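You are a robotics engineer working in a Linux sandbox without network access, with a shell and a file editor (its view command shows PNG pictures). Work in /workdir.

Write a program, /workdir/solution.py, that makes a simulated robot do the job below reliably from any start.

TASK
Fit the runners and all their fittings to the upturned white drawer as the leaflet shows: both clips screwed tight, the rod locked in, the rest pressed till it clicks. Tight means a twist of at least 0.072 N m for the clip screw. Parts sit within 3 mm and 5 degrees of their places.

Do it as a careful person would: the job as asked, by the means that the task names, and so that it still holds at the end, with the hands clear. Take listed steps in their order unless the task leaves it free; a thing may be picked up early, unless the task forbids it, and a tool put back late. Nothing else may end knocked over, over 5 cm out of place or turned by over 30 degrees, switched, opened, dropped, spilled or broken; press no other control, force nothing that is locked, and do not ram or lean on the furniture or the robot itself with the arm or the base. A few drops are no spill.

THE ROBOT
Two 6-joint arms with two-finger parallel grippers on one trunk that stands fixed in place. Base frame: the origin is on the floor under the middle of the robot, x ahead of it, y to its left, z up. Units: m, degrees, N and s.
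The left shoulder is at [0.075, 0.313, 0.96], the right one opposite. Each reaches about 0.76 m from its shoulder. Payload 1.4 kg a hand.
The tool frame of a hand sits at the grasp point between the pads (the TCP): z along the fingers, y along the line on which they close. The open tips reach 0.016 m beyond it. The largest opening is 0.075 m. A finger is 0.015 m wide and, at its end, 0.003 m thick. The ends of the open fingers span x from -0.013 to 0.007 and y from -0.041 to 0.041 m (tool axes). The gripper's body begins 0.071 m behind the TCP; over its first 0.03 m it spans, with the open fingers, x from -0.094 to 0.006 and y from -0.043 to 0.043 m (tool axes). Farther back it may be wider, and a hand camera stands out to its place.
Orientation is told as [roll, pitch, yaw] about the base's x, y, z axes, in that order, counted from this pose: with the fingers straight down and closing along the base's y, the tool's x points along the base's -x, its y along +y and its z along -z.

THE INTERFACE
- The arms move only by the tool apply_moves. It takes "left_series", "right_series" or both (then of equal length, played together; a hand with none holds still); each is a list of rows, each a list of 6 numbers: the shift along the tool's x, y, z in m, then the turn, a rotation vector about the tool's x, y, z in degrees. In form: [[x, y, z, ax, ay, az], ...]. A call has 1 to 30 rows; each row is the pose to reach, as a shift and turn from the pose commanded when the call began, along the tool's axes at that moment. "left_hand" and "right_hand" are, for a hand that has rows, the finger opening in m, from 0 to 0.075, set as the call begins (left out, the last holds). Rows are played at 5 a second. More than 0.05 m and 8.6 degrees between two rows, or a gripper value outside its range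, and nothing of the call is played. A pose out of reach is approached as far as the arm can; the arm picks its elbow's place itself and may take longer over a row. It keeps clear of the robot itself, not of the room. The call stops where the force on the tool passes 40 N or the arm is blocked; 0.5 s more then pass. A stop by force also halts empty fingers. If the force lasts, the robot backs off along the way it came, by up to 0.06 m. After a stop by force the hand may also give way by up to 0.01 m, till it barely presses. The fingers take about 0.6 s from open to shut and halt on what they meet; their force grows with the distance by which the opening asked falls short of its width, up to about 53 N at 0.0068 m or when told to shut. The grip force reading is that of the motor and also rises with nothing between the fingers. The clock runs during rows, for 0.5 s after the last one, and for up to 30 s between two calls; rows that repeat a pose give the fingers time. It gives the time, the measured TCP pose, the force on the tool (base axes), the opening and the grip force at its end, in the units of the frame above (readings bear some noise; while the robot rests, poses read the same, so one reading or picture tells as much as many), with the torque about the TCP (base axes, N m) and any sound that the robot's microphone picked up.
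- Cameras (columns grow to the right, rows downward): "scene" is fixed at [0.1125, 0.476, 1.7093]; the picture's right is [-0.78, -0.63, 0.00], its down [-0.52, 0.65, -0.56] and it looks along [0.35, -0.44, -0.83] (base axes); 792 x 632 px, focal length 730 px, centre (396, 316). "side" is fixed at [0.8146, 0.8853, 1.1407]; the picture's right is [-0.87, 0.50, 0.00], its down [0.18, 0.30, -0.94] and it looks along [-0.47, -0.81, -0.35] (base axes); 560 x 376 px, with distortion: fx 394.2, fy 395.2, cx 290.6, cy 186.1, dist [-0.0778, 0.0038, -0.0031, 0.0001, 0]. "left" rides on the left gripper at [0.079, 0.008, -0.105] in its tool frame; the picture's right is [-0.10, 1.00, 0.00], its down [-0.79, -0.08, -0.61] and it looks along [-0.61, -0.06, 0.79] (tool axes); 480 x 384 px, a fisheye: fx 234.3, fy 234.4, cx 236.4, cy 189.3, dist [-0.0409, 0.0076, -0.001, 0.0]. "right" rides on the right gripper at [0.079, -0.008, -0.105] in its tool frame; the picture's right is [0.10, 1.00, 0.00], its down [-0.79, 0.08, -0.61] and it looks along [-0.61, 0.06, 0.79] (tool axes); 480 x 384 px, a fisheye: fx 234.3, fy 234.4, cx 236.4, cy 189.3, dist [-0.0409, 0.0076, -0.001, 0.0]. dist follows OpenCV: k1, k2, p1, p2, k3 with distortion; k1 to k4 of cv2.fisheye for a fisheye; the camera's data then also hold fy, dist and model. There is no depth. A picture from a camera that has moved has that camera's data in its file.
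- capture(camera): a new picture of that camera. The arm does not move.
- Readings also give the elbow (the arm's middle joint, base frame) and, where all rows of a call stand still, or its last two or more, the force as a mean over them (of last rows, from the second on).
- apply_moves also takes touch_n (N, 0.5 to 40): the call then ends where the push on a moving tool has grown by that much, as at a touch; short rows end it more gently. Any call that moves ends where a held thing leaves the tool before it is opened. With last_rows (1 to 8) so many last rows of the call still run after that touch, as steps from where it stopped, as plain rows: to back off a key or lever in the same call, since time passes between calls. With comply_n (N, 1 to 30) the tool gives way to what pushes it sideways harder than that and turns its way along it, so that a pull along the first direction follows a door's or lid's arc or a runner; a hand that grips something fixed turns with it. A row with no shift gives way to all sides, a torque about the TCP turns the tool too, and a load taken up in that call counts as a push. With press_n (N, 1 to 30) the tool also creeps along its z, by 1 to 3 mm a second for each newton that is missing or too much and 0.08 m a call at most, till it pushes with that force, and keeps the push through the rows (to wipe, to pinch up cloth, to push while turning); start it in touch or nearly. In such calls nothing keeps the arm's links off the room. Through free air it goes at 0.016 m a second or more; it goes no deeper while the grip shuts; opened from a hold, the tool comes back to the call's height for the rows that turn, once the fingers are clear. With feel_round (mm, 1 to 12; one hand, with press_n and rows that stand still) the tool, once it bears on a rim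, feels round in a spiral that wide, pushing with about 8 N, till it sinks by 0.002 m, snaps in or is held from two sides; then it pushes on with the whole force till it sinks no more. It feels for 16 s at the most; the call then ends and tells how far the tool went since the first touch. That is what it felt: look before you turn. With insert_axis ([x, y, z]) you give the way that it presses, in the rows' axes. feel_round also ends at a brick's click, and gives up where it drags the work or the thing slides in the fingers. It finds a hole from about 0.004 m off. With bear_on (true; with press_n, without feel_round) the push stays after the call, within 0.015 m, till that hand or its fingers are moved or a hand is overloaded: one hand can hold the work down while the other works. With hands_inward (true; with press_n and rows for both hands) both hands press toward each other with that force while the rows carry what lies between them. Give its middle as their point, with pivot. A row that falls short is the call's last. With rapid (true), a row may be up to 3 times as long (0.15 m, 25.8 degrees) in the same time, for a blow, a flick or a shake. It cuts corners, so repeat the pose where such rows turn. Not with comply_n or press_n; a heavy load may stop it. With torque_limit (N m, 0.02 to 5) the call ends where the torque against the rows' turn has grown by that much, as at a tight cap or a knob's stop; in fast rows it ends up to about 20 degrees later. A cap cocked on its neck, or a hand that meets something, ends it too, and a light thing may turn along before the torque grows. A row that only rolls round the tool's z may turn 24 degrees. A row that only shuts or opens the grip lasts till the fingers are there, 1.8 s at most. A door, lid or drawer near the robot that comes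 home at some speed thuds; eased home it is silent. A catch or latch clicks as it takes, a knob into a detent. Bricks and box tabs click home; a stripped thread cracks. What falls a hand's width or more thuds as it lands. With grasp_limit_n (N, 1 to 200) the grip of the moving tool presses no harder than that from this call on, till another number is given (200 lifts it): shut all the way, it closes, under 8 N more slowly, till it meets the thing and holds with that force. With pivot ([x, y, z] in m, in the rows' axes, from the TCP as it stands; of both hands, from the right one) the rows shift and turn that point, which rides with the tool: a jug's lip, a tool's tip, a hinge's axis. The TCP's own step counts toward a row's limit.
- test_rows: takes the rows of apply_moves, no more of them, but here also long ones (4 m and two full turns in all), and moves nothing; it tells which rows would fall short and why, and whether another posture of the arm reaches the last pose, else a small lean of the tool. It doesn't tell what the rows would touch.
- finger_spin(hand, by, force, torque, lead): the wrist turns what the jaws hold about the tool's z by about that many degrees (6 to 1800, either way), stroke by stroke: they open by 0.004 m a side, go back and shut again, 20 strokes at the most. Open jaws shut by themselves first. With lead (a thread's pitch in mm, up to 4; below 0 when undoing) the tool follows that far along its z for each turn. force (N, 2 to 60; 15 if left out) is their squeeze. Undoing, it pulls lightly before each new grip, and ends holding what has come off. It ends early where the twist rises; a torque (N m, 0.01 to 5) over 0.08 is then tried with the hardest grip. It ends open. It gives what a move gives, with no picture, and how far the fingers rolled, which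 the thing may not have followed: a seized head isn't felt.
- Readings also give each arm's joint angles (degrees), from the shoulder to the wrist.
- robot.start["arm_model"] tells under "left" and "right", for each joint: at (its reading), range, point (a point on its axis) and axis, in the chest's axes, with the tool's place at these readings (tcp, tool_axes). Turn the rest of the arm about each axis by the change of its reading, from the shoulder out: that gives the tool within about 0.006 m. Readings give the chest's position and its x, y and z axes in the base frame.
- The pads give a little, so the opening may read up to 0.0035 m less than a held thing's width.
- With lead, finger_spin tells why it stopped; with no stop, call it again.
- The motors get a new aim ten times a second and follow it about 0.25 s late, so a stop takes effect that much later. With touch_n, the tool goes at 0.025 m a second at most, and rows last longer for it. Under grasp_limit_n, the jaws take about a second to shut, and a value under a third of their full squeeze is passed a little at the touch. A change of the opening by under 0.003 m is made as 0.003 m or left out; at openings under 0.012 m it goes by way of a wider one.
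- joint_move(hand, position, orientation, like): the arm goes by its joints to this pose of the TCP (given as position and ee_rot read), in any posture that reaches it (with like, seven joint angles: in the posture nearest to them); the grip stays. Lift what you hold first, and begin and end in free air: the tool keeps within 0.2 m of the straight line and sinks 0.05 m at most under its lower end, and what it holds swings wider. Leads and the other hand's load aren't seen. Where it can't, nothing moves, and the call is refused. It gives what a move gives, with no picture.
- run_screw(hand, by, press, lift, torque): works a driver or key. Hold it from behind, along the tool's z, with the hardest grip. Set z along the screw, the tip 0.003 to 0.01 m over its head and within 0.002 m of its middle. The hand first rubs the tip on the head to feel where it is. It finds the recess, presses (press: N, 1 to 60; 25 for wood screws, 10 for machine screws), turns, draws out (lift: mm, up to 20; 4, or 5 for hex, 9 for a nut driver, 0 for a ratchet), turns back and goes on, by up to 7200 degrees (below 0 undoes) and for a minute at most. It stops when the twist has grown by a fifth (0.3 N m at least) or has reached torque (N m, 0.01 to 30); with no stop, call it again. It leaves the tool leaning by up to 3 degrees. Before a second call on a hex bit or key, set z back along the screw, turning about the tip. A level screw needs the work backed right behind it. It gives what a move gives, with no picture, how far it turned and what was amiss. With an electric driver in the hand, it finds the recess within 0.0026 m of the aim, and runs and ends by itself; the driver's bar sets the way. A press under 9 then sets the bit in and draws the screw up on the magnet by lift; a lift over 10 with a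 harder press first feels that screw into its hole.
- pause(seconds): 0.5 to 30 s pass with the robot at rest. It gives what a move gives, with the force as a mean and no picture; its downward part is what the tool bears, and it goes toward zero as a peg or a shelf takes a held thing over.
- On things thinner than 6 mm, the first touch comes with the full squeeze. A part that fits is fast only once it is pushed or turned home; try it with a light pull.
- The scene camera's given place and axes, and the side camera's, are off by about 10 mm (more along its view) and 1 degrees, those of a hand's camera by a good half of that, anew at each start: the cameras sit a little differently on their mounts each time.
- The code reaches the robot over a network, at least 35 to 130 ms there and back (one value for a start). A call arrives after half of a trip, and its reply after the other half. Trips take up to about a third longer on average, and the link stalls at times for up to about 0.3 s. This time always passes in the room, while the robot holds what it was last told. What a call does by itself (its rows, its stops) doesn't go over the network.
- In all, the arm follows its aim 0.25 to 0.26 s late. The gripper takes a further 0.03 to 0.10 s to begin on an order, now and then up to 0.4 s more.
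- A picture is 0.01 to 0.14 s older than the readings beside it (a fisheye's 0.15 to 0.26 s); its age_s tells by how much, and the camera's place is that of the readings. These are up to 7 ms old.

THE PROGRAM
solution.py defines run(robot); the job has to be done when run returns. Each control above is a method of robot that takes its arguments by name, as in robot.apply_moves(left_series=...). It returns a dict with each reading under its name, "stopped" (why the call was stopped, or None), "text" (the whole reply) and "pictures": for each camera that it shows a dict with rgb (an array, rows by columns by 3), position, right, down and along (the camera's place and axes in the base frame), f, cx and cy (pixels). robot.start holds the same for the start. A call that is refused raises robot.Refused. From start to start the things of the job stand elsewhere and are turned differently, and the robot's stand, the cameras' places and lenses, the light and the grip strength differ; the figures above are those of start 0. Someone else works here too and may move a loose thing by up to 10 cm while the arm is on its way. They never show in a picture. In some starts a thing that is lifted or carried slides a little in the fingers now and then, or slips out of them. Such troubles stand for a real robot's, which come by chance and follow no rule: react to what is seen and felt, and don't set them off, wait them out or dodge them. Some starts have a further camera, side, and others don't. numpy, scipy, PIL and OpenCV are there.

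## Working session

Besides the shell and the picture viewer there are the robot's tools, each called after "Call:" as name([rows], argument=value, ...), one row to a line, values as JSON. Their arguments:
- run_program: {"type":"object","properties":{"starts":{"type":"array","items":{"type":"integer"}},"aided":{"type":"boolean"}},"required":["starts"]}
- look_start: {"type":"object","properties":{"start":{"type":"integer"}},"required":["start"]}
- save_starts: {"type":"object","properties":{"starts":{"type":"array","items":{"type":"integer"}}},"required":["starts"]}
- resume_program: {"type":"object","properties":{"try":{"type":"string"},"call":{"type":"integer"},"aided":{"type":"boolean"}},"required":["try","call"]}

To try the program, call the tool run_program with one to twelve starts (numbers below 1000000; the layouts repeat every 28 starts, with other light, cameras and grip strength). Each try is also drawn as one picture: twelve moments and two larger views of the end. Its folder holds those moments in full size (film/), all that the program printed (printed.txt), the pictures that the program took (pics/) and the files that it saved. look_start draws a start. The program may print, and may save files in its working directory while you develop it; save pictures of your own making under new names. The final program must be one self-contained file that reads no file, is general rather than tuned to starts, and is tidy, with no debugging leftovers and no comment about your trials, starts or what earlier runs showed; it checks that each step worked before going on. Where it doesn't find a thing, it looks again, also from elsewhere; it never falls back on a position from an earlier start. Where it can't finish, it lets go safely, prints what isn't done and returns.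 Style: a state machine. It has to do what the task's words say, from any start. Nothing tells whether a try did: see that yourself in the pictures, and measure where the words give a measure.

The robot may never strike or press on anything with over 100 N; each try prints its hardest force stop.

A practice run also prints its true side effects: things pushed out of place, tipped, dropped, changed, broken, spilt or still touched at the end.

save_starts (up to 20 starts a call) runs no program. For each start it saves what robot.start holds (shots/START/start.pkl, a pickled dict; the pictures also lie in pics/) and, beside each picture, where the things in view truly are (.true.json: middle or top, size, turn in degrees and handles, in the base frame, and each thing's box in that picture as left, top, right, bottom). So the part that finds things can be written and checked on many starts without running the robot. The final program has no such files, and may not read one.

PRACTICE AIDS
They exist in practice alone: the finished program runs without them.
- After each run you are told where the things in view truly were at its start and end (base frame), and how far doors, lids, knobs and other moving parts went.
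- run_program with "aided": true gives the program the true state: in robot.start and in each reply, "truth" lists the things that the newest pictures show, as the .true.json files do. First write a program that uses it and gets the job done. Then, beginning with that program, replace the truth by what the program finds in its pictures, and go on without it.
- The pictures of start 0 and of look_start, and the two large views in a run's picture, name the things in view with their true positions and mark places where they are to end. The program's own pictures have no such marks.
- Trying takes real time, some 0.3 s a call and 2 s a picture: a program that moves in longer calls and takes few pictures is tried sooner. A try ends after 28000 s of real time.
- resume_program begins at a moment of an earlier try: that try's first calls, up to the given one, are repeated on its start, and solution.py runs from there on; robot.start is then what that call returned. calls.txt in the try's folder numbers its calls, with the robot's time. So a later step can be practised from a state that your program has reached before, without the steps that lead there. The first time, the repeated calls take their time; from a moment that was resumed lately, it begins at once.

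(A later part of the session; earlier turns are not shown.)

```bash
cd /workdir; cat src/a_base.py src/e_arm.py
```

```text
import math
import re

import cv2
import numpy as np
from scipy.spatial import ConvexHull
from scipy.spatial.transform import Rotation

MM = 1e-3
EX, EY, EZ = np.eye(3)
DOWN = np.diag([-1.0, 1.0, -1.0])


# ---------------------------------------------------------------- rigid motions

def vec(*values):
    return np.array(values, float)


def unit(v):
    return v / max(np.linalg.norm(v), 1e-12)


def norm(v):
    return float(np.linalg.norm(v))


def exp3(w):
    return cv2.Rodrigues(np.asarray(w, float))[0]


def log3(R):
    return Rotation.from_matrix(R).as_rotvec()


def turn(axis, degrees):
    return exp3(unit(np.asarray(axis, float)) * math.radians(degrees))


def angle(R):
    return math.degrees(math.acos(min(1.0, max(-1.0, (R[0, 0] + R[1, 1] + R[2, 2] - 1) / 2))))


def between(a, b):
    return math.degrees(math.acos(min(1.0, max(-1.0, float(unit(a) @ unit(b))))))


def pose(R=None, p=(0, 0, 0)):
    T = np.eye(4)
    if R is not None:
        T[:3, :3] = R
    T[:3, 3] = p
    return T


def inv(T):
    return pose(T[:3, :3].T, -T[:3, :3].T @ T[:3, 3])


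def apply(T, points):
    return np.asarray(points) @ T[:3, :3].T + T[:3, 3]


def shifted(T, d):
    return pose(T[:3, :3], T[:3, 3] + d)


def blend(A, B, s):
    R = A[:3, :3] @ exp3(s * log3(A[:3, :3].T @ B[:3, :3]))
    return pose(R, A[:3, 3] + s * (B[:3, 3] - A[:3, 3]))


def gap(A, B):
    return norm(A[:3, 3] - B[:3, 3]), angle(A[:3, :3].T @ B[:3, :3])


def from_rpy(rpy):
    return Rotation.from_euler('xyz', rpy, degrees=True).as_matrix() @ DOWN


# ---------------------------------------------------------------- arm kinematics

UPPER, FORE, LINK, FORE_BEND = 0.264, 0.25226, 0.074, math.radians(13.76)
WRIST = vec(-0.044, 0, -0.1663)
LOW = np.radians([-140, -88, 2, -88, -88, -118])
HIGH = np.radians([140, 118, 175, 88, 88, 118])
LEAST_BEND = 13
SIGN = {'left': 1, 'right': -1}


def rot_x(a):
    c, s = math.cos(a), math.sin(a)
    return np.array([[1, 0, 0], [0, c, -s], [0, s, c]])


def rot_y(a):
    c, s = math.cos(a), math.sin(a)
    return np.array([[c, 0, s], [0, 1, 0], [-s, 0, c]])


def rot_z(a):
    c, s = math.cos(a), math.sin(a)
    return np.array([[c, -s, 0], [s, c, 0], [0, 0, 1]])


def shoulder(hand):
    return vec(0.06, 0.3 * SIGN[hand], 0.96)


def chain(hand, q):
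    """The tool's pose, and a point on each joint's axis with that axis."""
    Z = rot_z(q[0])
    along = lambda a: Z @ vec(math.sin(a), 0, math.cos(a))
    p1 = shoulder(hand) + 0.02 * Z[:, 0]
    p2 = p1 + UPPER * along(q[1])
    p3 = p2 + FORE * along(q[1] + q[2] - FORE_BEND)
    p4 = p3 + LINK * along(q[1] + q[2] + q[3])
    R4 = Z @ rot_y(q[1] + q[2] + q[3])
    R = R4 @ rot_x(q[4]) @ rot_z(q[5])
    points = np.array([shoulder(hand), p1, p2, p3, p4, p4])
    axes = np.array([EZ, Z[:, 1], Z[:, 1], Z[:, 1], R4[:, 0], R[:, 2]])
    return pose(R, p4 - R @ WRIST), points, axes


def forward(hand, q):
    return chain(hand, q)[0]


def forward_many(hand, q):
    a = np.cumsum(q[:, 1:4], 1) - [0, FORE_BEND, 0]
    out, up = 0.02 + np.sin(a) @ [UPPER, FORE, LINK], np.cos(a) @ [UPPER, FORE, LINK]
    R = (Rotation.from_euler('ZYX', np.c_[q[:, 0], a[:, 2], q[:, 4]]) * Rotation.from_rotvec(q[:, 5:] * EZ)).as_matrix()
    return R, shoulder(hand) + np.c_[out * np.cos(q[:, 0]), out * np.sin(q[:, 0]), up] - R @ WRIST


def levers(q):
    """How far the hand's weight hangs out from each joint."""
    a = np.cumsum(q[:, 1:4], 1) - [0, FORE_BEND, 0]
    c, s = np.cos(q[:, 4]), np.sin(q[:, 4])
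    x, y = 0.014 * np.cos(q[:, 5]), 0.014 * np.sin(q[:, 5])
    out = np.sin(a) * [UPPER, FORE, LINK]
    out[:, 2] += np.cos(a[:, 2]) * x + np.sin(a[:, 2]) * (y * s + 0.0663 * c)
    return np.c_[0 * x, np.cumsum(out[:, ::-1], 1)[:, ::-1], (0.0663 * s - y * c) * np.cos(a[:, 2]), 0 * x]


def balls_at(hand, R, p, q):
    """Centres of the balls that cover the camera, the hand's motor (two) and the wrist (three)."""
    on_hand = np.array([[87, 8.5 * SIGN[hand], -115], [-44, 0, -110], [-44, 0, -140]]) * MM @ R.transpose(0, 2, 1) + p[:, None]
    wrist = p + R @ WRIST
    across = np.cos(q[:, 5:]) * R[:, :, 0] - np.sin(q[:, 5:]) * R[:, :, 1]
    knuckle = wrist - LINK * (np.sin(q[:, 4:5]) * np.cross(R[:, :, 2], across) + np.cos(q[:, 4:5]) * R[:, :, 2])
    return np.concatenate([on_hand, np.stack([wrist, wrist - 0.06 * across, knuckle], 1)], 1)


def trunk_room(hand, q):
    """How far the arm stays outside the zone that the robot keeps free round its own trunk."""
    R, p = forward_many(hand, q)
    corners = np.array([[x, side * y, z] for x, y, z in ((0, 38, 0), (-85, 35, -75), (0, 50, -70)) for side in (1, -1)]) * MM
    P = np.concatenate([balls_at(hand, R, p, q), corners @ R.transpose(0, 2, 1) + p[:, None]], 1)
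    bar = np.stack([P[..., 0] - 0.157, np.abs(P[..., 1]) - 0.43, np.abs(P[..., 2] - 0.824) - 0.031], -1)
    bar = np.linalg.norm(np.maximum(bar, 0), axis=-1) + np.minimum(bar.max(-1), 0)
    column = np.hypot(np.hypot(P[..., 0] - 0.06, np.abs(P[..., 1]) - 0.3), np.maximum(0.85 - P[..., 2], 0)) - 0.055
    return (np.minimum(bar, column) - vec(21, 37, 30, 34, 50, 55, 20, 20, 33, 33, 22, 22) * MM).min(1)


def room_of(hand, q):
    """Degrees to the nearest joint limit, to the stretched elbow or, roughly, to the trunk."""
    room = np.minimum(np.degrees(np.minimum(q - LOW, HIGH - q).min(1)), (np.degrees(q[:, 2] - FORE_BEND) - LEAST_BEND) / 2)
    ahead = np.sin(np.cumsum(q[:, 1:4], 1) - [0, FORE_BEND, 0]) @ [UPPER, FORE, LINK] * np.cos(q[:, 0])
    near = np.flatnonzero((room > -3) & (ahead < 0.3))
    if len(near):
        room[near] = np.minimum(room[near], trunk_room(hand, q[near]) / (2.5 * MM))
    return room


def jacobian(hand, q):
    T, points, axes = chain(hand, q)
    return np.vstack([np.cross(axes, T[:3, 3] - points).T, axes.T])


def solve_many(hand, R, p):
    """Elbow-up joint angles for many tool poses; one that is out of reach gets a stretched elbow."""
    w = p + R @ WRIST - shoulder(hand)
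    q0 = np.arctan2(w[:, 1], w[:, 0])
    c, s = np.cos(q0)[:, None], np.sin(q0)[:, None]
    radial, side = c * R[:, 0] + s * R[:, 1], c * R[:, 1] - s * R[:, 0]
    q4 = -np.arcsin(np.clip(side[:, 2], -1, 1))
    q5 = np.arctan2(side[:, 0], side[:, 1])
    total = np.arctan2(radial[:, 2], R[:, 2, 2]) % (2 * math.pi)
    r = np.hypot(w[:, 0], w[:, 1]) - 0.02 - LINK * np.sin(total)
    z = w[:, 2] - LINK * np.cos(total)
    bend = np.arccos(np.clip((r * r + z * z - UPPER ** 2 - FORE ** 2) / (2 * UPPER * FORE), -1, 1))
    q1 = np.arctan2(r, z) - np.arctan2(FORE * np.sin(bend), UPPER + FORE * np.cos(bend))
    return np.stack([q0, q1, bend + FORE_BEND, total - q1 - bend - FORE_BEND, q4, q5], 1)


def solve(hand, T):
    return solve_many(hand, T[None, :3, :3], T[None, :3, 3])[0]


def read_pose(hand, reply):
    return pose(from_rpy(reply[hand + '_ee_rot']), reply[hand + '_position'])


def rows_of(start, poses):
    back = inv(start)
    steps = [back @ T for T in poses]
    return [[float(v) for v in np.r_[S[:3, 3], np.degrees(log3(S[:3, :3]))]] for S in steps]


# ---------------------------------------------------------------- one arm

PLAY = np.radians([0.35, 1.2, 0.9, 0.7, 0.55, 0.6])
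SPRING = vec(80, 80, 80, 10, 10, 10)
SHAKE = vec(1, -1, 1, -1, 1, 1)
SHOULDER, WRIST_JOINTS = np.eye(6)[1], vec(0, 0, 0, 1, 1, 1)
SWINGS = (1.9, -1.45, 0.9)
USUAL_BIAS = np.radians([0.03, 0.1, 0.2, 0, 0, 0.08])
FLOOR = LOW + vec(0.02, 0.02, 0.33, 0.02, 0.02, 0.02)


def play_at(q):
    """How far each joint's command leads it before friction lets it move; the shoulder's play grows with its load."""
    return PLAY * (1 + SHOULDER * max(2.4 * levers(q[None])[0, 1] - 0.75, -0.1))


class Calibration:
    """Learns the true tool pose, in the board frame, for the joint angles that are read.

    The state holds the base's pose, joint offsets, the tool's offset, backlash, sag and a local remainder.
    """

    SPREAD = np.r_[[0.025, 0.025, 0.012], np.radians([1, 1, 2]), np.radians([0.6, 1.0, 1.0, 3.5, 2.0, 1.5]), [0.003, 0.003, 0.005],
                   np.radians([1.0] * 3), np.radians([0.08] * 6), np.radians([0, 1.5, 1.5, 4.0, 2.0, 0])]
    USUAL = np.r_[np.zeros(14), 0.005, np.zeros(3), np.radians([0.22, 0.08, 0.03, 0.08, 0.13, 0.08, 0, 2.0, -1.0, 5.0, 2.5, 0])]
    LOCAL = np.r_[[0.0006] * 3, np.radians([0.12] * 3)]

    def __init__(self, hand, board):
        self.hand, self.start, self.pivot = hand, inv(board), vec(0, 0.2 * SIGN[hand], 0.1)
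        self.x = np.r_[self.USUAL, np.zeros(6)]
        self.P = np.diag(np.r_[self.SPREAD, self.LOCAL] ** 2)
        self.last, self.base = None, self.start

    def _kept(self, q):
        return 0.0 if self.last is None else math.exp(-norm(q - self.last) / 0.5)

    def _bent(self, q, lag=0.0):
        return q + self.x[6:12] + self.x[18:24] * np.tanh(lag / PLAY) + self.x[24:30] * levers(q)

    def _features(self, q, lag):
        T, none = self.true(q, lag), np.zeros((3, 3))
        J, R = np.kron(np.eye(2), self.base[:3, :3]) @ jacobian(self.hand, self._bent(q[None], lag)[0]), T[:3, :3]
        lever = np.cross(np.eye(3), T[:3, 3] - self.pivot).T
        return np.hstack([np.r_[np.eye(3), none], np.r_[lever, np.eye(3)], J, np.r_[R, none], np.r_[none, R],
                          J * np.tanh(lag / PLAY), J * levers(q[None])])

    def excess(self, q, lag, goal):
        """How far the joints truly stand from where they would at the readings goal."""
        return (self._bent(q[None], lag) - self._bent(goal[None]))[0]

    def doubt(self, q):
        F = self._features(q, 0.0)
        return F @ self.P[:-6, :-6] @ F.T + np.diag(self.LOCAL ** 2)

    def true_many(self, q, lag=0.0):
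        R, p = forward_many(self.hand, self._bent(q, lag))
        return self.base[:3, :3] @ R @ exp3(self.x[15:18]), apply(self.base, p + R @ self.x[12:15])

    def true(self, q, lag=0.0):
        (R,), (p,) = self.true_many(q[None], lag)
        return nudge(self._kept(q) * self.x[-6:], p) @ pose(R, p)

    def joints_many(self, R, p):
        """Joint angles, and their room, at which the tool truly has these many poses."""
        back = inv(self.base)
        R = back[:3, :3] @ R @ exp3(-self.x[15:18])
        q = bent = solve_many(self.hand, R, apply(back, p) - R @ self.x[12:15])
        for _ in range(3):
            q = q + bent - self._bent(q)
        return q, np.where(bent[:, 2] > FORE_BEND + 0.05, room_of(self.hand, q), -10)

    def joints(self, T):
        q = self.joints_many(T[None, :3, :3], T[None, :3, 3])[0][0]
        T = nudge(-self._kept(q) * self.x[-6:], T[:3, 3]) @ T
        return self.joints_many(T[None, :3, :3], T[None, :3, 3])[0][0]

    def learn(self, q, lag, T, before, after):
        """Takes in a tool pose T that was fitted under the covariance before and came out with the covariance after."""
        kept, expected = self._kept(q), self.true(q, lag)
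        fade = np.r_[np.ones(len(self.x) - 6), [kept] * 6]
        self.x, self.P, self.last = self.x * fade, self.P * np.outer(fade, fade), q
        self.P[-6:, -6:] += np.diag(self.LOCAL ** 2 * (1.03 - kept ** 2))
        H, miss = np.c_[self._features(q, lag), np.eye(6)], offset_of(T @ inv(expected), expected[:3, 3])
        if miss @ np.linalg.solve(before, miss) > 20:
            self.P[:2, :2] += 0.5 * np.outer(miss[:2], miss[:2])
            self.P[-6:, -6:] += 0.25 * np.outer(miss, miss)
        news = np.linalg.inv(after) - np.linalg.inv(before)
        gain = self.P @ H.T @ np.linalg.inv(np.eye(6) + news @ H @ self.P @ H.T)
        self.x, self.P = self.x + gain @ np.linalg.solve(after, miss), self.P - gain @ news @ H @ self.P
        self.base = nudge(self.x[:6], self.pivot) @ self.start


class Arm:
    """Moves one hand. Its joints are soft springs with friction, so fine moves shake them loose."""

    def __init__(self, robot, hand, board):
        self.robot, self.hand, self.side = robot, hand, SIGN[hand]
        self.gripper, self.calibration = Gripper(hand), Calibration(hand, board)
        self.mount = self.gripper.camera
        self.opening, self.heard, self.bias, self.adrift = WIDEST, [], USUAL_BIAS, False
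        self.burden, self.burden_at = 0.0, np.zeros(3)
        self.rest, self.shunned = solve(hand, pose(DOWN, (0.28, 0.41 * self.side, 1.06))), []
        self.take(robot.start)
        self.command = self.read

    def take(self, reply):
        self.reply, self.read = reply, read_pose(self.hand, reply)
        self.q = solve(self.hand, self.read)
        self.listen(reply)
        self.width, self.squeeze = reply[self.hand + '_grip_width'], reply[self.hand + '_grasp_force']
        self.force = np.array(reply.get(self.hand + '_mean force', reply[self.hand + '_ft_force']))

    def listen(self, reply):
        self.heard += re.findall('snap|click|pop|crack|thud', str(reply.get('heard', '')))

    def lag(self):
        return np.clip(self.q - solve(self.hand, self.command), -2 * PLAY, 2 * PLAY)

    def pose(self):
        return self.calibration.true(self.q, self.lag())

    def joints_for(self, T):
        return self.calibration.joints(T)

    def play(self, path, opening=None, **options):
        """Commands these joint angles in turn, one a row; tells whether all were played."""
        poses = []
        for q in path:
            T, before = forward(self.hand, np.clip(q, FLOOR, HIGH - 0.02)), poses[-1] if poses else self.command
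            shift, swing = gap(before, T)
            n = int(max(shift / 0.048, swing / 8.3) / (3 if options.get('rapid') else 1)) + 1
            poses += [blend(before, T, (i + 1) / n) for i in range(n)]
        if opening is not None:
            self.opening = options[self.hand + '_hand'] = float(np.clip(opening, 0, WIDEST))
        for first in range(0, len(poses), 30):
            rows = poses[first:first + 30]
            self.take(self.robot.apply_moves(**{self.hand + '_series': rows_of(self.command, rows)}, **options))
            self.command = rows[-1]
            if self.reply['stopped'] or any('out of reach' in key for key in self.reply):
                self.command, self.adrift = self.read, True
                return False
        return True

    def hold(self, rows=1, opening=None, **options):
        return self.play([solve(self.hand, self.command)] * rows, opening, **options)

    def flex(self, q, force, point):
        """How far the joints give under a force at a point of the tool."""
        lever = forward(self.hand, q)[:3, :3] @ point
        return jacobian(self.hand, q).T @ np.r_[force, np.cross(lever, force)] / SPRING

    def aim(self, q):
        """The command under which the arm, with what it carries, rests at these joint angles."""
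        return q - self.bias - self.flex(q, -self.burden * EZ, self.burden_at)

    def led(self, path):
        """Rows along these joint angles in which each joint's command leads it by its friction's play."""
        return [self.aim(q) + play_at(q) * np.clip((q - before) / 0.003, -1, 1) for before, q in zip([self.q] + path, path)]

    def glide(self, goals, opening=None):
        """Goes through these joint angles, straight in joint space."""
        path, q = [], self.q
        for goal in goals:
            middle = [forward(self.hand, q + (goal - q) * s) for s in (0, 0.5, 1)]
            shift, swing = np.add(gap(*middle[:2]), gap(*middle[1:]))
            n = int(max(shift / 0.04, swing / 7.5, np.abs(goal - q).max() / 0.2)) + 1
            path += [q + (goal - q) * (i + 1) / n for i in range(n)]
            q = goal
        path = self.led(path)
        done = self.play(path + path[-1:] * 2, opening)
        self.adrift |= np.abs((self.q - q) / play_at(q)).max() > 3
        return done

    @staticmethod
    def shaken(centres, sizes, joints=1):
        """Rows that swing the joints about these centres, by so many times their friction's play."""
        return [q + joints * SHAKE * np.sign(size) * (play + (abs(size) - 1) * PLAY ** 2 / play)
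                for q, size, play in zip(centres, sizes, map(play_at, centres)) for _ in (0, 1)]

    def through(self, poses, size=1.25):
        """Rows that lead through these true poses, swinging so that friction doesn't bend the way."""
        return self.shaken([self.aim(self.joints_for(T)) for T in poses], size * (-1.0) ** np.arange(len(poses), 0, -1))

    def settle(self, T, by=(), opening=None, first=(), **options):
        """Comes to rest at the true pose T in free air, by way of some poses; learns what its command is off by."""
        goal = self.joints_for(T)
        q = self.aim(goal)
        done = self.play(list(first) + self.through(by) + self.shaken([q] * 3, SWINGS) + [q], opening, **options)
        if done and self.adrift:
            self.command, self.adrift = forward(self.hand, self.aim(self.q)), False
        elif done:
            self.bias = self.bias + 0.2 * np.clip(self.q - goal, -0.7 * PLAY, 0.7 * PLAY)
        return done

    def trimming(self, goal, point, free):
        """What the free joints must add to the goal to bring the tool's point there while the others stay where they stuck,
        and by how much the point misses if the shoulder alone moves."""
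        J, excess = jacobian(self.hand, goal), self.calibration.excess(self.q, self.lag(), goal)
        J[:3] += np.cross(J[3:].T, forward(self.hand, goal)[:3, :3] @ point).T
        J *= vec(1, 1, 0.3 + 0.7 * free[1], 0.02, 0.02, 0.05)[:, None]
        miss = J @ excess
        return np.linalg.lstsq(J * free, -J @ (excess * (1 - free)), rcond=1e-6)[0], norm(miss - J[:, 1] * miss[2] / J[2, 1])

    def trim(self, T):
        """Brings the fingertips to where they are at the pose T by the wrist alone."""
        goal = self.joints_for(T)
        q = np.where(WRIST_JOINTS, self.aim(goal) + self.trimming(goal, TIP * EZ, WRIST_JOINTS)[0], solve(self.hand, self.command))
        return self.play(self.shaken([q] * 3, SWINGS, WRIST_JOINTS) + [q])

    def land(self, T, point, force, by=()):
        """Shakes the hand to rest just over the pose T, lowers it by the shoulder alone and bears on lightly at the point."""
        goal, point = self.joints_for(T), apply(inv(T), point)
        lower = SHOULDER / -jacobian(self.hand, goal)[2, 1]
        over, down = self.aim(goal) - 0.0035 * lower, 0.0045 * lower + SHOULDER * play_at(goal)
        if not self.play(self.through(by) + self.shaken([over] * 3, SWINGS) + [over]):
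            return False
        change, miss = self.trimming(goal, point, WRIST_JOINTS + SHOULDER)
        rows, down = [], down + change * SHOULDER
        if miss > 0.0006:
            over = over + change * WRIST_JOINTS
            rows = self.shaken([over] * 3, SWINGS, WRIST_JOINTS)
        load, wrist = self.flex(goal, -force * EZ, point), WRIST_JOINTS * SHAKE * PLAY
        bearing = [over + down + share * load + swing * wrist for share, swing in ((0.6, 1), (1, 1), (1, -1), (1, -1), (1, 0))]
        return self.play(rows + [over + 0.6 * down, over + down] + bearing)

    def miss(self, T):
        return apply(self.pose(), TIP * EZ) - apply(T, TIP * EZ)

    def pushing(self, T, force, point):
        """The command that makes the tool, held at T, push with this force through this point."""
        q = self.joints_for(T)
        return self.aim(q) + self.flex(q, force, apply(inv(T), point))

    def view(self):
        reply = self.robot.capture(camera=self.hand)
        self.listen(reply)
        view = View(reply['pictures'][self.hand])
        view.T = self.pose() @ self.mount
        view.own = self.gripper.bodies(self.width, inv(self.mount))
        return view

    def find_mount(self, picture):
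        """Takes the camera's true place on the gripper from the outlines of the fingers; tells how well they fit."""
        view, bodies = View(picture), self.gripper.bodies(self.width)
        view.T = self.gripper.camera
        eye, prior = view.T[:3, 3], stiffness((0.004, 0.004, 0.009), 0.45, view.T[:3, :3])
        fit = max((Fit([view], bodies, [], eye, prior, start, (6, 4, 2.5, 1.5, 1.5)) for start in best_moves(view, bodies, eye, prior)),
                  key=lambda fit: fit.score)
        self.mount = inv(fit.M) @ view.T
        return fit.score
```

```bash
cd /workdir; head -c 29000 src/j_job.py
```

```text
# ---------------------------------------------------------------- the job

STEPS = (('clip',), ('screw',), ('lever', 'wheel'), ('runner',), ('damper', 'buffer'), ('bearing',), ('rod',), ('lock',))
SURVEY = ((-0.15, 0.38), (0.06, 0.44), (0.19, 0.33), (0.195, 0.13), (-0.185, 0.19))
WIDER_SURVEY = ((-0.06, 0.06), (0.06, 0.08), (-0.02, 0.2), (-0.08, 0.52), (0.13, 0.52), (0.24, 0.22), (0.22, 0.0), (-0.17, 0.03))
ENTRIES = {'clip': vec(5, 0, 0) * MM, 'runner': vec(4, -4, 0) * MM}
PUSHES = {'clip': (10,), 'runner': (16, 22, 26, 30, 34), 'rod': (6,), 'screw': ()}
MOST_TRIES, MOST_DABS, MOST_STROKES = 20, 14, 8
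OTHER = {'left': 'right', 'right': 'left'}
TIGHT, ROLL_SPRING, ROUND_HEAD = 0.072, 7.5, 0.019


class Trouble(Exception):
    """A move didn't go as planned."""


def must(done):
    if not done:
        raise Trouble


def raised(T, height, way=EZ):
    return shifted(T, height * way)


class Holes:
    """Where the holes may truly be, from where they are thought to be; they are less sure along the line of sight."""

    PLACES = np.array([[x, y, 0] for x in range(-20, 21) for y in range(-20, 21)]) * 0.25 * MM

    def __init__(self, along, spread):
        miss = np.hypot(self.PLACES @ along / 0.001, self.PLACES @ np.cross(EZ, along) / 0.00065) / spread
        self.belief = np.exp(-0.5 * miss ** 2) + 0.12 * np.exp(-0.5 * (miss / 2.2) ** 2)

    def rule_out(self, place):
        self.belief *= 1 - 0.85 * np.exp(-0.5 * ((self.PLACES - place)[:, :2] ** 2).sum(1) / 0.0006 ** 2)

    def likeliest(self):
        return self.PLACES[cv2.GaussianBlur(self.belief.reshape(41, 41), (0, 0), 2.5).argmax()]


class Job:
    """The state machine. Each state is a method that returns the next one, or None when there is no more to do."""

    def __init__(self, robot, scene, board):
        self.robot, self.scene, self.ground = robot, scene, ground_heights()
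        self.arms = {hand: Arm(robot, hand, board) for hand in SIGN}
        self.arm = self.arms['left']
        self.order = [p for i, kinds in enumerate(STEPS) for hand in ('left', 'right', 'right', 'left')[2 * (i % 2):][:2]
                      for kind in kinds for p in scene.parts if (p.kind.name, p.hand) == (kind, hand)]
        self.unsurveyed = ['right', 'left']
        self.part = self.grip = self.held = self.target = self.stroke = None
        self.width, self.seen, self.rounds, self.sure, self.pressed_before = 0.0, 0.0, 0, False, False
        for hand, arm in self.arms.items():
            arm.find_mount(robot.start['pictures'][hand])

    # ------------------------------------------------------------ moving and looking

    def space(self, without=None):
        bodies = self.scene.landmarks(without) + self.scene.surroundings(without)[1:]
        return Space(self.ground, bodies)

    def load(self):
        return None if self.held is None else self.part.body(self.held)

    def use(self, hand):
        if self.arm.hand != hand:
            self.go(self.arm.rest, WIDEST)
            self.arm = self.arms[hand]

    def go(self, goal, opening=None, space=None):
        arm, load = self.arm, self.load()
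        arm.opening = arm.opening if opening is None else max(opening, arm.opening)
        points = None if load is None else apply(load.T, load.shape.points[::3])
        stops, fault = route(arm, space or self.space(), goal, points)
        note('go', len(stops), fault)
        if not arm.glide(stops, opening):
            arm.shunned.append(goal)
            raise Trouble
        if arm.adrift:
            must(arm.settle(arm.calibration.true(goal)) and arm.glide([goal]))

    def way_up(self, T):
        return approach(T) if self.held is None else EZ

    def hover(self, T, opening=None, lowest=0.012):
        """Goes to a free place above the tool pose T; gives the heights that lead down from there."""
        arm, load, way, space = self.arm, self.load(), self.way_up(T), self.space()
        heights = lowest + np.arange(6) * 0.007
        p = T[:3, 3] + np.outer(heights, way)
        R = np.repeat(T[None, :3, :3], len(p), 0)
        q, room = arm.calibration.joints_many(R, p)
        levels = space.clearance(arm.hand, R, p, q, arm.width if opening is None else opening, TRAVEL + 1)
        if load is not None:
            levels = np.minimum(levels, space.levels(apply(load.T, load.shape.points[::3]) @ R[0].T + p[:, None], 0, TRAVEL + 1))
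        height = heights[np.argmax(levels - 0.01 * np.arange(len(p)) + 9 * np.minimum(room - 0.3, 0))]
        self.go(arm.joints_for(raised(T, height, way)), opening, space)
        return np.r_[height, np.linspace(height, 0, 2 + int(height / 0.007))[:-1]]

    def look(self):
        part = self.part if self.part is not None and self.part.state != 'slot' else None
        expected = self.arm.pose()
        view = look(self.arm, self.scene, part, self.load())
        note_view(self, view, expected)
        return view

    def look_at(self, point, distance, others=()):
        q = viewpoint(self.arm, self.space(), point, distance, [v.T[:3, 3] for v in others])
        if q is None:
            return []
        self.go(q, WIDEST)
        return [self.look()]

    def rise(self, height, opening=None):
        """Draws the hand straight up, shaking it so that it doesn't drag."""
        arm, T = self.arm, self.arm.pose()
        poses = [raised(T, h, self.way_up(T)) for h in np.r_[0.002, 0.005, np.linspace(0.009, height, 1 + int(height / 0.009))]]
        poses = [P for P, room in zip(poses, arm.calibration.joints_many(*stack(poses))[1]) if room > -1] or poses[:1]
        if arm.adrift:
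            must(arm.settle(poses[-1], poses[:-1], opening))
        else:
            must(arm.play(arm.through(poses) + [arm.aim(arm.joints_for(poses[-1]))], opening))

    def reach(self, T, by=(), close=0.0012, **options):
        """Settles at T again and again until the fingertips are that close to it; gives the distance that is left."""
        arm, bias = self.arm, self.arm.bias
        must(arm.settle(T, by, **options))
        for turn_number in range(7):
            miss, slack = arm.miss(T), close * (1 + 0.1 * turn_number)
            if max(abs(miss[2]), norm(miss[:2])) < slack or turn_number > 2 and miss[2] > 0.006:
                break
            must(arm.settle(T) if abs(miss[2]) > slack else arm.trim(T))
        note('reach', turn_number, arm.miss(T) * 1e3, np.degrees(arm.bias) * 10)
        if norm(arm.miss(T)) > 0.004:
            arm.bias = bias
        return norm(arm.miss(T))

    def refit(self, view, T, prior):
        """The score and the pose with which the part in hand or at rest fits a view near the pose T."""
        part, scene = self.part, self.scene
        body = part.body(T)
        fit = Fit([view], [body], scene.landmarks(part) + scene.surroundings(part), body.centre(), prior, None, (5, 3.5, 2.5, 1.5), 300)
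        return fit.score * (fit.count > 8), fit.M @ T

    def shows(self, view, T):
        """Whether the part's colour shows where it would at the pose T; None if the view can't tell."""
        body = self.part.body(T)
        drawn, shown = Patch(view, self.scene, self.part, body.centre(), body.shape.radius).cover(body)
        note('cover', drawn, shown)
        return None if drawn < 40 else bool(shown > 0.4 * drawn)

    def lose(self, place):
        self.part.state, self.part.hint, self.held, self.arm.burden = 'lost', place, None, 0.0
        return self.choose

    # ------------------------------------------------------------ finding the parts

    def survey(self):
        """Looks over one side of the board for parts that have left their slots."""
        hand, self.part = self.unsurveyed.pop(0), None
        parts = [p for p in self.scene.parts if p.hand == hand]
        self.arm = self.arms[hand]
        must(self.arm.glide([solve(hand, raised(forward(hand, self.arm.rest), -0.09))]))
        views = [self.look()] + self.tour(SURVEY)
        for part in parts:
            drawn, shown = self.in_slot(part, views)
            part.state = 'lost' if shown < 0.25 * drawn else 'slot'
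        note('missing', [p.name for p in self.scene.parts if p.state == 'lost'])
        self.identify(views, parts)
        self.go(self.arm.rest, WIDEST)
        return self.choose

    def in_slot(self, part, views):
        """In how many pixels the part should show if it were in its slot, and in how many it does."""
        body = part.body(part.slot)
        return sum((Patch(v, self.scene, part, body.centre(), part.shape.radius).cover(body) for v in views), vec(0, 0))

    def tour(self, places):
        points = [vec(x, y * self.arm.side, 0) for x, y in places]
        space = self.space()
        return [v for point in points for v in self.look_at(point + (space.height(point) + 0.008) * EZ, 0.23)]

    def identify(self, views, parts):
        """Takes a closer look at whatever the views show that could be one of these parts, while any is lost."""
        spots = [(spot, k) for k, view in enumerate(views) for spot in spots_in(view, self.scene)]
        backing = [len({j for other, j in spots if other.family == spot.family and norm(other.place - spot.place) < 0.018})
                   for spot, _ in spots]
        spots = list(zip([spot for spot, _ in spots], backing))
        for _ in range(3 + 2 * sum(p.state == 'lost' for p in parts)):
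            ranked = [(spot.unlike(p) - 2.0 * min(n, 3), spot) for spot, n in spots for p in parts if p.state == 'lost']
            unlike, spot = min(ranked, key=lambda r: r[0], default=(math.inf, None))
            if unlike > 5:
                return
            found = self.inspect(spot.place, [p for p in parts if p.state == 'lost' and spot.unlike(p) < 14])
            note('spot', spot.place * 1e3, round(unlike, 1), found and found.name)
            points = spot.place[None] if found is None else apply(found.T, found.shape.points)
            spots = [(s, n) for s, n in spots if s.family != spot.family or np.linalg.norm(points - s.place, axis=1).min() > 0.012]

    def inspect(self, place, parts, views=()):
        """Looks at a place from several sides until it is clear which of the parts lies there, and how; gives that part."""
        views, best = list(views), None
        for count in range(2, 5):
            while len(views) < count:
                more = self.look_at(place, 0.15, views)
                if not more:
                    break
                views += more
            if not views:
                return None
            space = self.space()
            sightings = sorted((Sighting(p, views, self.scene, space, place) for p in parts), key=lambda s: -s.score)
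            best = sightings[0]
            lead = min([best.lead] + [best.score - s.score for s in sightings[1:]])
            note('sighting', [(s.part.name, round(s.score, 2)) for s in sightings], round(lead, 2), best.T is not None and told_off(self, best.part, best.T))
            if best.score < 0.25 or best.score < 0.4 and count > 2 or best.score > 0.6 and lead > 0.05 or len(views) < count:
                break
            place = best.part.body(best.T).centre()
        if best.score < 0.45:
            return None
        best.part.T, best.part.state, best.part.hint = best.T, 'loose', None
        return best.part

    def find(self):
        """Looks for a lost part: where it was last, then all over its side, then on the other side.
        One that was let go in its seat and lies nowhere near is first felt for there."""
        part, hint = self.part, self.part.hint
        part.tries, part.hint = part.tries + 1, None
        if hint is not None:
            self.use('left' if hint[1] + 0.1 * self.arm.side > 0 else 'right')
            views = []
            for distance in (0.2, 0.25):
                if part.state == 'lost':
                    views += self.look_at(hint, distance, views)
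                    self.search(views, [part])
            if part.state == 'lost':
                self.inspect(hint, [part])
        if part.state == 'lost' and part.presumed is not None:
            part.T, part.state, part.presumed = part.presumed, 'set', None
        for hand, places in ((part.hand, SURVEY), (part.hand, WIDER_SURVEY), (OTHER[part.hand], SURVEY + WIDER_SURVEY)):
            if part.state == 'lost':
                self.use(hand)
                self.search(self.tour(places), [p for p in self.scene.parts if p.hand == part.hand])
        part.tries += 3 * (part.state == 'lost')
        return self.choose

    def search(self, views, parts):
        for part in parts:
            if part.state == 'lost' and not part.touched:
                drawn, shown = self.in_slot(part, views)
                if drawn > 50 and shown > 0.55 * drawn:
                    part.T, part.state = part.slot, 'slot'
        self.identify(views, parts)

    # ------------------------------------------------------------ taking and carrying

    def choose(self):
        """Picks what to do next. A runner also serves as a rake, so what it has to fetch comes before it."""
        part, self.stroke = next((p for p in self.order if p.state != 'home'), None), None
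        if self.unsurveyed:
            return self.survey
        if part is None or part.tries > MOST_TRIES:
            return None
        waiting = [p for p in self.order if p.hand == part.hand and p.tries <= MOST_TRIES] if part.kind.name == 'runner' else [part]
        for self.part in [p for p in self.order if p.state == 'lost' and p.hint is not None] + waiting:
            if self.part.state == 'lost' or self.out_of_reach(self.part):
                note_part(self)
                return self.find if self.part.state == 'lost' else self.rake
        self.part = part
        note_part(self)
        return self.tighten if part.state == 'set' and part.kind.name == 'screw' else self.take

    def best_take(self, part):
        """The best way to take the part, with the hand on its side or, if that does badly, with the other."""
        space = self.space(part)
        plan = Plan(self.arms[part.hand], part, space)
        take = plan.take(part.failed)
        if part.state == 'loose' and (take is None or take.strain > 3.5):
            take = cheapest([take, Plan(self.arms[OTHER[part.hand]], part, space, plan).take(part.failed)])
        return take

    def rakes(self, part):
        hand = 'left' if part.body().centre()[1] > 0 else 'right'
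        return [p for p in self.order if p.kind.name in ('runner', 'rod') and p.hand == hand and p.state in ('slot', 'loose') and p is not part]

    def out_of_reach(self, part):
        """Whether the part lies so badly behind or before the board that it is better raked."""
        x, y, _ = part.body().centre()
        if part.state != 'loose' or abs(x) < (0.172 if abs(y) < 0.43 else 0.13) or part.raked > MOST_STROKES or not self.rakes(part):
            return False
        take = self.best_take(part)
        return take is None or take.strain + 1.5 * len(part.failed) > (5.5 if x > 0 else 8)

    def take(self):
        self.part.tries += 1
        self.grip = self.best_take(self.part)
        note_take(self, self.grip)
        return self.grasp if self.grip else self.lose(self.part.body().centre())

    def confirm(self, view):
        """The part's pose from a close view, or None if it isn't where it was; a pose that was found twice is trusted."""
        part = self.part
        if part.state == 'loose':
            prior = stiffness((0.0015, 0.0015, 0.0012), (1.5, 1.5, 4))
        else:
            prior = stiffness((0.01, 0.0004, 0.0004), 0.3) if part.kind.name == 'rod' else stiffness(0.0004, 0.7)
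        score, T = self.refit(view, part.T, prior)
        shown = self.shows(view, T)
        note('hover', round(score, 2), shown, off(T, part.T), told_off(self, part, T))
        if score > 0.25 and shown is not False and part.apart(T, part.T) < 0.006:
            return T
        if part.state != 'loose' and shown is not False or part.doubted is not None and part.apart(part.doubted, part.T) < 0.004:
            return part.T
        part.doubted = part.T
        return None

    def grasp(self):
        part, take = self.part, self.grip
        self.use(take.plan.arm.hand)
        arm, top = self.arm, apply(part.T, part.hull)[:, 2].max() - apply(take.tool, TIP * EZ)[2]
        heights = self.hover(take.tool, take.opening, min(max(top, 0.006), 0.022) + 0.007)
        T = self.confirm(self.look())
        if T is None:
            return self.lose(part.body().centre())
        M, part.T, part.doubted = T @ inv(part.T), T, None
        tool = M @ take.tool
        reached = self.reach(tool, [raised(tool, h, approach(tool)) for h in heights]) < 0.003
        if reached:
            must(arm.hold(4, 0.0, grasp_limit_n=200))
            note('shut', arm.width, take.width, arm.squeeze)
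        if not reached or arm.width < 0.003:
            part.failed.append(take.tool)
            must(arm.hold(3, take.opening))
            self.rise(heights[0])
            return self.choose if part.state != 'loose' and not reached else self.lose(part.body().centre())
        fitting = -0.0042 < arm.width - take.width < 0.001
        fixed, self.pressed_before = part.state != 'loose' and fitting, part.state == 'set'
        part.state, part.touched, part.presumed = 'held', True, None
        self.held, self.width = take.held, max(arm.width + MM, take.width * fitting)
        view = self.look()
        self.held, self.seen = self.squared(inv(view.tool) @ M @ take.lying, take.held), 0.0 if fixed else 1.0
        self.sure = (self.see_held(view, 1.0 + take.rough, True) or fixed) and not take.rough
        part.failed += [] if self.sure or take.rough else [take.tool]
        arm.burden, arm.burden_at, arm.heard, self.rounds = part.kind.weight, apply(self.held, part.balance), [], 0
        if self.pressed_before:
            self.target = part.nearest(part.seat, view.tool @ self.held)
            return self.press
        self.rise(0.024 if part.kind.name in ('screw', 'rod') else 0.016)
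        return self.sweep if self.stroke else self.carry

    @staticmethod
    def squared(held, planned):
        """The part's pose in the hand once the pads have turned and pushed it to lie flat between them."""
        axis, middle = planned[1, :3], apply(inv(planned), GRIP_POINT)
        swing = np.cross(held[:3, :3] @ axis, EY)
        held = nudge(np.r_[0, 0, 0, unit(swing) * math.asin(min(norm(swing), 1))], apply(held, middle)) @ held
        return shifted(held, -apply(held, middle)[1] * EY)

    def see_held(self, view, doubt=1.0, resting=False):
        """Corrects the part's pose in the hand from a view; tells whether the view showed it convincingly."""
        part, tool = self.part, view.tool
        fixed, R, pivot = self.scene.landmarks(part) + self.scene.surroundings(part), tool[:3, :3], apply(tool, GRIP_POINT)
        body = part.body(tool @ self.held)
        prior = stiffness(vec(0.7 * doubt, 0.25, 0.7 * doubt) * MM, (0.6, 1.5 * doubt, 0.6), R)
        ray = unit(pivot - view.T[:3, 3])
        prior[:3, :3] += np.outer(EZ, EZ) / (0.35 * doubt * MM) ** 2 if resting else np.outer(ray, ray) / (0.12 * MM) ** 2
        best = Fit([view], [body], fixed, pivot, prior, None, (4, 2.5, 1.5), 300)
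        first = best.score
        if best.score < min(0.75 * self.seen, 0.5):
            prior = stiffness((0.003, 0.0003, 0.003), (0.8, 20, 0.8), R)
            for swing in (0, -15, 15, -35, 35):
                turned_by = nudge(np.r_[0, 0, 0, R[:, 1] * math.radians(swing)], pivot)
                for start in best_swings(view, [body.moved(turned_by)], fixed, 12, keep=1 + (swing == 0)):
                    shift = (apply(start, pivot) - pivot) @ R * vec(1, 0, 1) @ R.T
                    fit = Fit([view], [body], fixed, pivot, prior, shifted(turned_by, shift), (5, 3.5, 2.5, 1.5), 300)
                    if fit.score > max(best.score, first + 0.12, 0.42) and fit.count > 15:
                        best = fit
        note('held', round(first, 2), round(best.score, 2), best.count, off(inv(tool) @ best.M @ body.T, self.held), told_off(self, part, best.M @ body.T))
        if best.score > 0.25 and best.count > 8:
            self.held = inv(tool) @ best.M @ body.T
        self.seen = max(best.score, 0.35)
        return best.score > 0.33 and best.count > 8

    def holding(self):
        must(self.arm.width > 0.003)

    def carry(self):
        self.holding()
        home = self.sure and self.stroke is None and self.part.tries <= MOST_TRIES
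        self.target, home = self.grip.plan.leave(self.held, self.width, home)
        note_leave(self, (self.target, home))
        return self.insert if home else self.lay

    def lay(self):
        """Lays the held part down, to take it anew."""
        part, arm, space = self.part, self.arm, self.space()
        tool = self.target @ inv(self.held)
        heights = self.hover(tool)
        self.holding()
        self.see_held(self.look())
        corners = apply(tool @ self.held, part.hull)
        tips = skin_at(tool[None, :3, :3], tool[None, :3, 3], self.width + 0.007)[0]
        points = np.vstack([corners, tips])
        clear = points[:, 2] - space.height(points)
        tool = raised(tool, -clear.min())
        must(arm.land(tool, points[clear.argmin()], 0.5, [raised(tool, h) for h in heights]))
        self.release()
        place = part.body().centre()
        note('laid', place * 1e3, told(self, part, place))
        return self.choose if self.inspect(place, [part]) else self.lose(place)

    def release(self):
        part, arm, T, space = self.part, self.arm, self.arm.pose(), self.space()
        gaps = np.minimum(self.width + 2 * vec(6, 3.5, 1.7) * MM, WIDEST)
        levels = space.clearance(arm.hand, *stack([raised(T, MM)] * 3), np.tile(arm.q, (3, 1)), gaps, 2)
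        part.T, part.state, self.held, arm.burden = T @ self.held, 'loose', None, 0.0
        must(arm.hold(2, gaps[np.argmax(levels + vec(0, 0.1, 0.2) * (levels == 0))]))
        self.rise(0.028)

    # ------------------------------------------------------------ raking

    def rake(self):
        """Plans to push the part nearer with a runner or the rod; a part that lies in its way is pushed first."""
        part, rake = self.part, self.rakes(self.part)[0]
        part.raked += 1
        loose = [p for p in self.scene.parts if p.state == 'loose' and p is not rake]
        stroke = Stroke(part, loose)
        for _ in loose:
            if stroke.along_edge and stroke.hindrances:
                stroke = Stroke(stroke.hindrances[0], loose)
        arm, rake.state, state = self.arms[rake.hand], 'held', rake.state
        spaces, rake.state = (self.space(stroke.part), self.space()), state
        self.grip = Plan(arm, rake, spaces[1]).take_for(lambda held: stroke.plan(arm, rake, held, *spaces)[0], rake.failed)
        note('rake', stroke.part.name, stroke.middle * 1e3, stroke.way, stroke.length)
        note_take(self, self.grip)
        if self.grip is None:
            part.raked += 2
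            return self.lose(part.body().centre())
        self.part, self.stroke, self.target = rake, stroke, rake.slot if state == 'slot' and rake.kind.name == 'runner' else None
        return self.grasp

    def sweep(self):
        """Pushes the part along with the held rake's lower end, and goes on to put the rake back."""
        arm, stroke, part = self.arm, self.stroke, self.stroke.part
        self.holding()
        self.see_held(self.look())
        cost, poses = stroke.plan(arm, self.part, self.held, self.space(part), self.space())
        note('sweep', round(cost, 1), len(poses), poses and att(poses[0]))
        if poses:
            start = shifted(poses[0], 0.006 * stroke.across * stroke.along_edge)
            heights = self.hover(start, lowest=0.03)
            self.reach(raised(start, heights[0]), close=0.002)
            part.state, part.failed = 'lost', []
            part.hint = stroke.middle + (poses[-1] - poses[0])[:3, 3] - 0.009 * stroke.way
            way = [raised(start, h) for h in heights] + [start] + [raised(T, -0.002) for T in poses[:1] + poses + poses[-2:-4:-1]]
            must(arm.play(arm.through(way)))
            note('swept', arm.miss(poses[-3]) * 1e3, arm.force, told(self, part, part.hint))
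            self.rise(0.045)
        return self.carry if self.target is None else self.insert

    # ------------------------------------------------------------ fitting

    def at(self, height, aside=0.0):
        """The tool's pose for the held part this high over its seat."""
        return shifted(self.target, height * EZ + aside) @ inv(self.held)

    def offset(self):
        """Where the held part's pegs are, from where they are to be."""
        return apply(self.arm.pose() @ self.held, self.part.pegs) - apply(self.target, self.part.pegs)

    def push(self, steps, aside=0.0, rest=1):
        """Pushes the held part straight down, shaking; each step is a height and a force."""
        arm, point = self.arm, apply(self.target, self.part.pegs) + aside
        path = [arm.pushing(self.at(height, aside), -force * EZ, point) for height, force in steps]
        return arm.play(arm.shaken(path, 1.15 * (-1.0) ** np.arange(len(path))) + path[-1:] * rest)

    def insert(self):
        """Dabs the pegs where their holes most likely are, until they sink in."""
        part, arm, depth = self.part, self.arm, self.part.kind.depth
        entry = ENTRIES.get(part.kind.name, 0 * EZ) * vec(1, part.side, 1)
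        heights = self.hover(self.at(depth + 0.003, entry), lowest=0.006)
        self.holding()
        view = self.look()
        if not self.see_held(view) and self.rounds:
            self.sure = False
            return self.carry
        if len(heights) > 4:
            must(arm.settle(self.at(depth + 0.008, entry), [self.at(depth + 0.003 + h, entry) for h in heights[:-1]]))
            view, heights = self.look(), heights[-1:]
            self.see_held(view)
        holes = Holes(unit((apply(self.target, part.pegs) - view.T[:3, 3]) * vec(1, 1, 0) + 1e-6), 1 + 0.6 * self.rounds)
        drift, point = np.zeros(3), apply(self.target, part.pegs)
        for dab in range(MOST_DABS):
            aside = holes.likeliest() - drift
            swing = nudge(np.r_[0, 0, 0, 0, 0, (0, 1, 0, -1)[dab % 4] * (dab > 5) * 0.0007 / part.shape.radius], point)
            way = [self.at(depth + 0.003 + h, aside + entry * min(h / 0.005, 1)) for h in heights]
            must(arm.land(swing @ self.at(depth, aside), point + aside, 2.5, way))
            if self.offset()[2] < depth - 0.0011 and norm(self.offset()[:2]) < 0.004:
                must(self.push([(self.offset()[2] - h * MM, f) for h, f in ((0.5, 3), (1, 4), (1.5, 4))], self.offset() * vec(1, 1, 0)))
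            self.holding()
            offset = self.offset()
            note('dab', aside * 1e3, off(arm.pose() @ self.held, self.target), told(self, part, self.target[:3, 3]))
            if offset[2] < depth - 0.0026 and norm(offset[:2]) < 0.004:
                return self.press
            touching = abs(offset[2] - depth) < 0.0026
            if touching:
                heights, drift = (), drift + 0.35 * (np.clip(offset - aside, -0.002, 0.002) * vec(1, 1, 0) - drift)
                holes.rule_out(offset)
            else:
                heights = (0.009, 0.009, 0.006, 0.003)
                self.rise(0.012)
            if dab % 4 == 1 or not touching:
                self.see_landed(touching)
        return self.withdraw

    def withdraw(self):
        """Lifts the held part off its seat for a new attempt; after two, the part is laid down and taken anew."""
        self.rise(0.02)
        self.rounds += 1
        self.sure, self.pressed_before = self.rounds < 2, False
        return self.carry

    def see_landed(self, touching):
        """Looks at the held part; the height at which it touches tells how far it is from the camera."""
        view = self.look()
        self.see_held(view)
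        if touching:
            ray = unit(apply(view.tool, GRIP_POINT) - view.T[:3, 3])
            slide = np.clip(self.part.kind.depth - self.offset()[2], -0.002, 0.002) * ray * ray[2] / (ray[2] ** 2 + 0.15)
            self.held = inv(view.tool) @ shifted(view.tool @ self.held, 0.6 * slide)

    def press(self):
        """Pushes the part home in the grip until it clicks; it is let go only if it sits in its holes."""
        part, arm, name, force = self.part, self.arm, self.part.kind.name, 3.0
        if name in ('screw', 'rod'):
            must(self.push([(h, 2) for h in np.linspace(self.offset()[2], part.kind.stands, 6)] + [(part.kind.stands, 3)] * 2))
        for goal in (6,) if self.stroke else PUSHES.get(name, (17, 22, 27, 31)):
            if self.clicked():
                break
            height = np.clip(self.offset()[2], 0, part.kind.depth)
            done = self.push(zip(np.linspace(height, 0.5 * MM, 5), np.linspace(force, goal, 5)), rest=2)
            force = goal if done else 0.0
  
```

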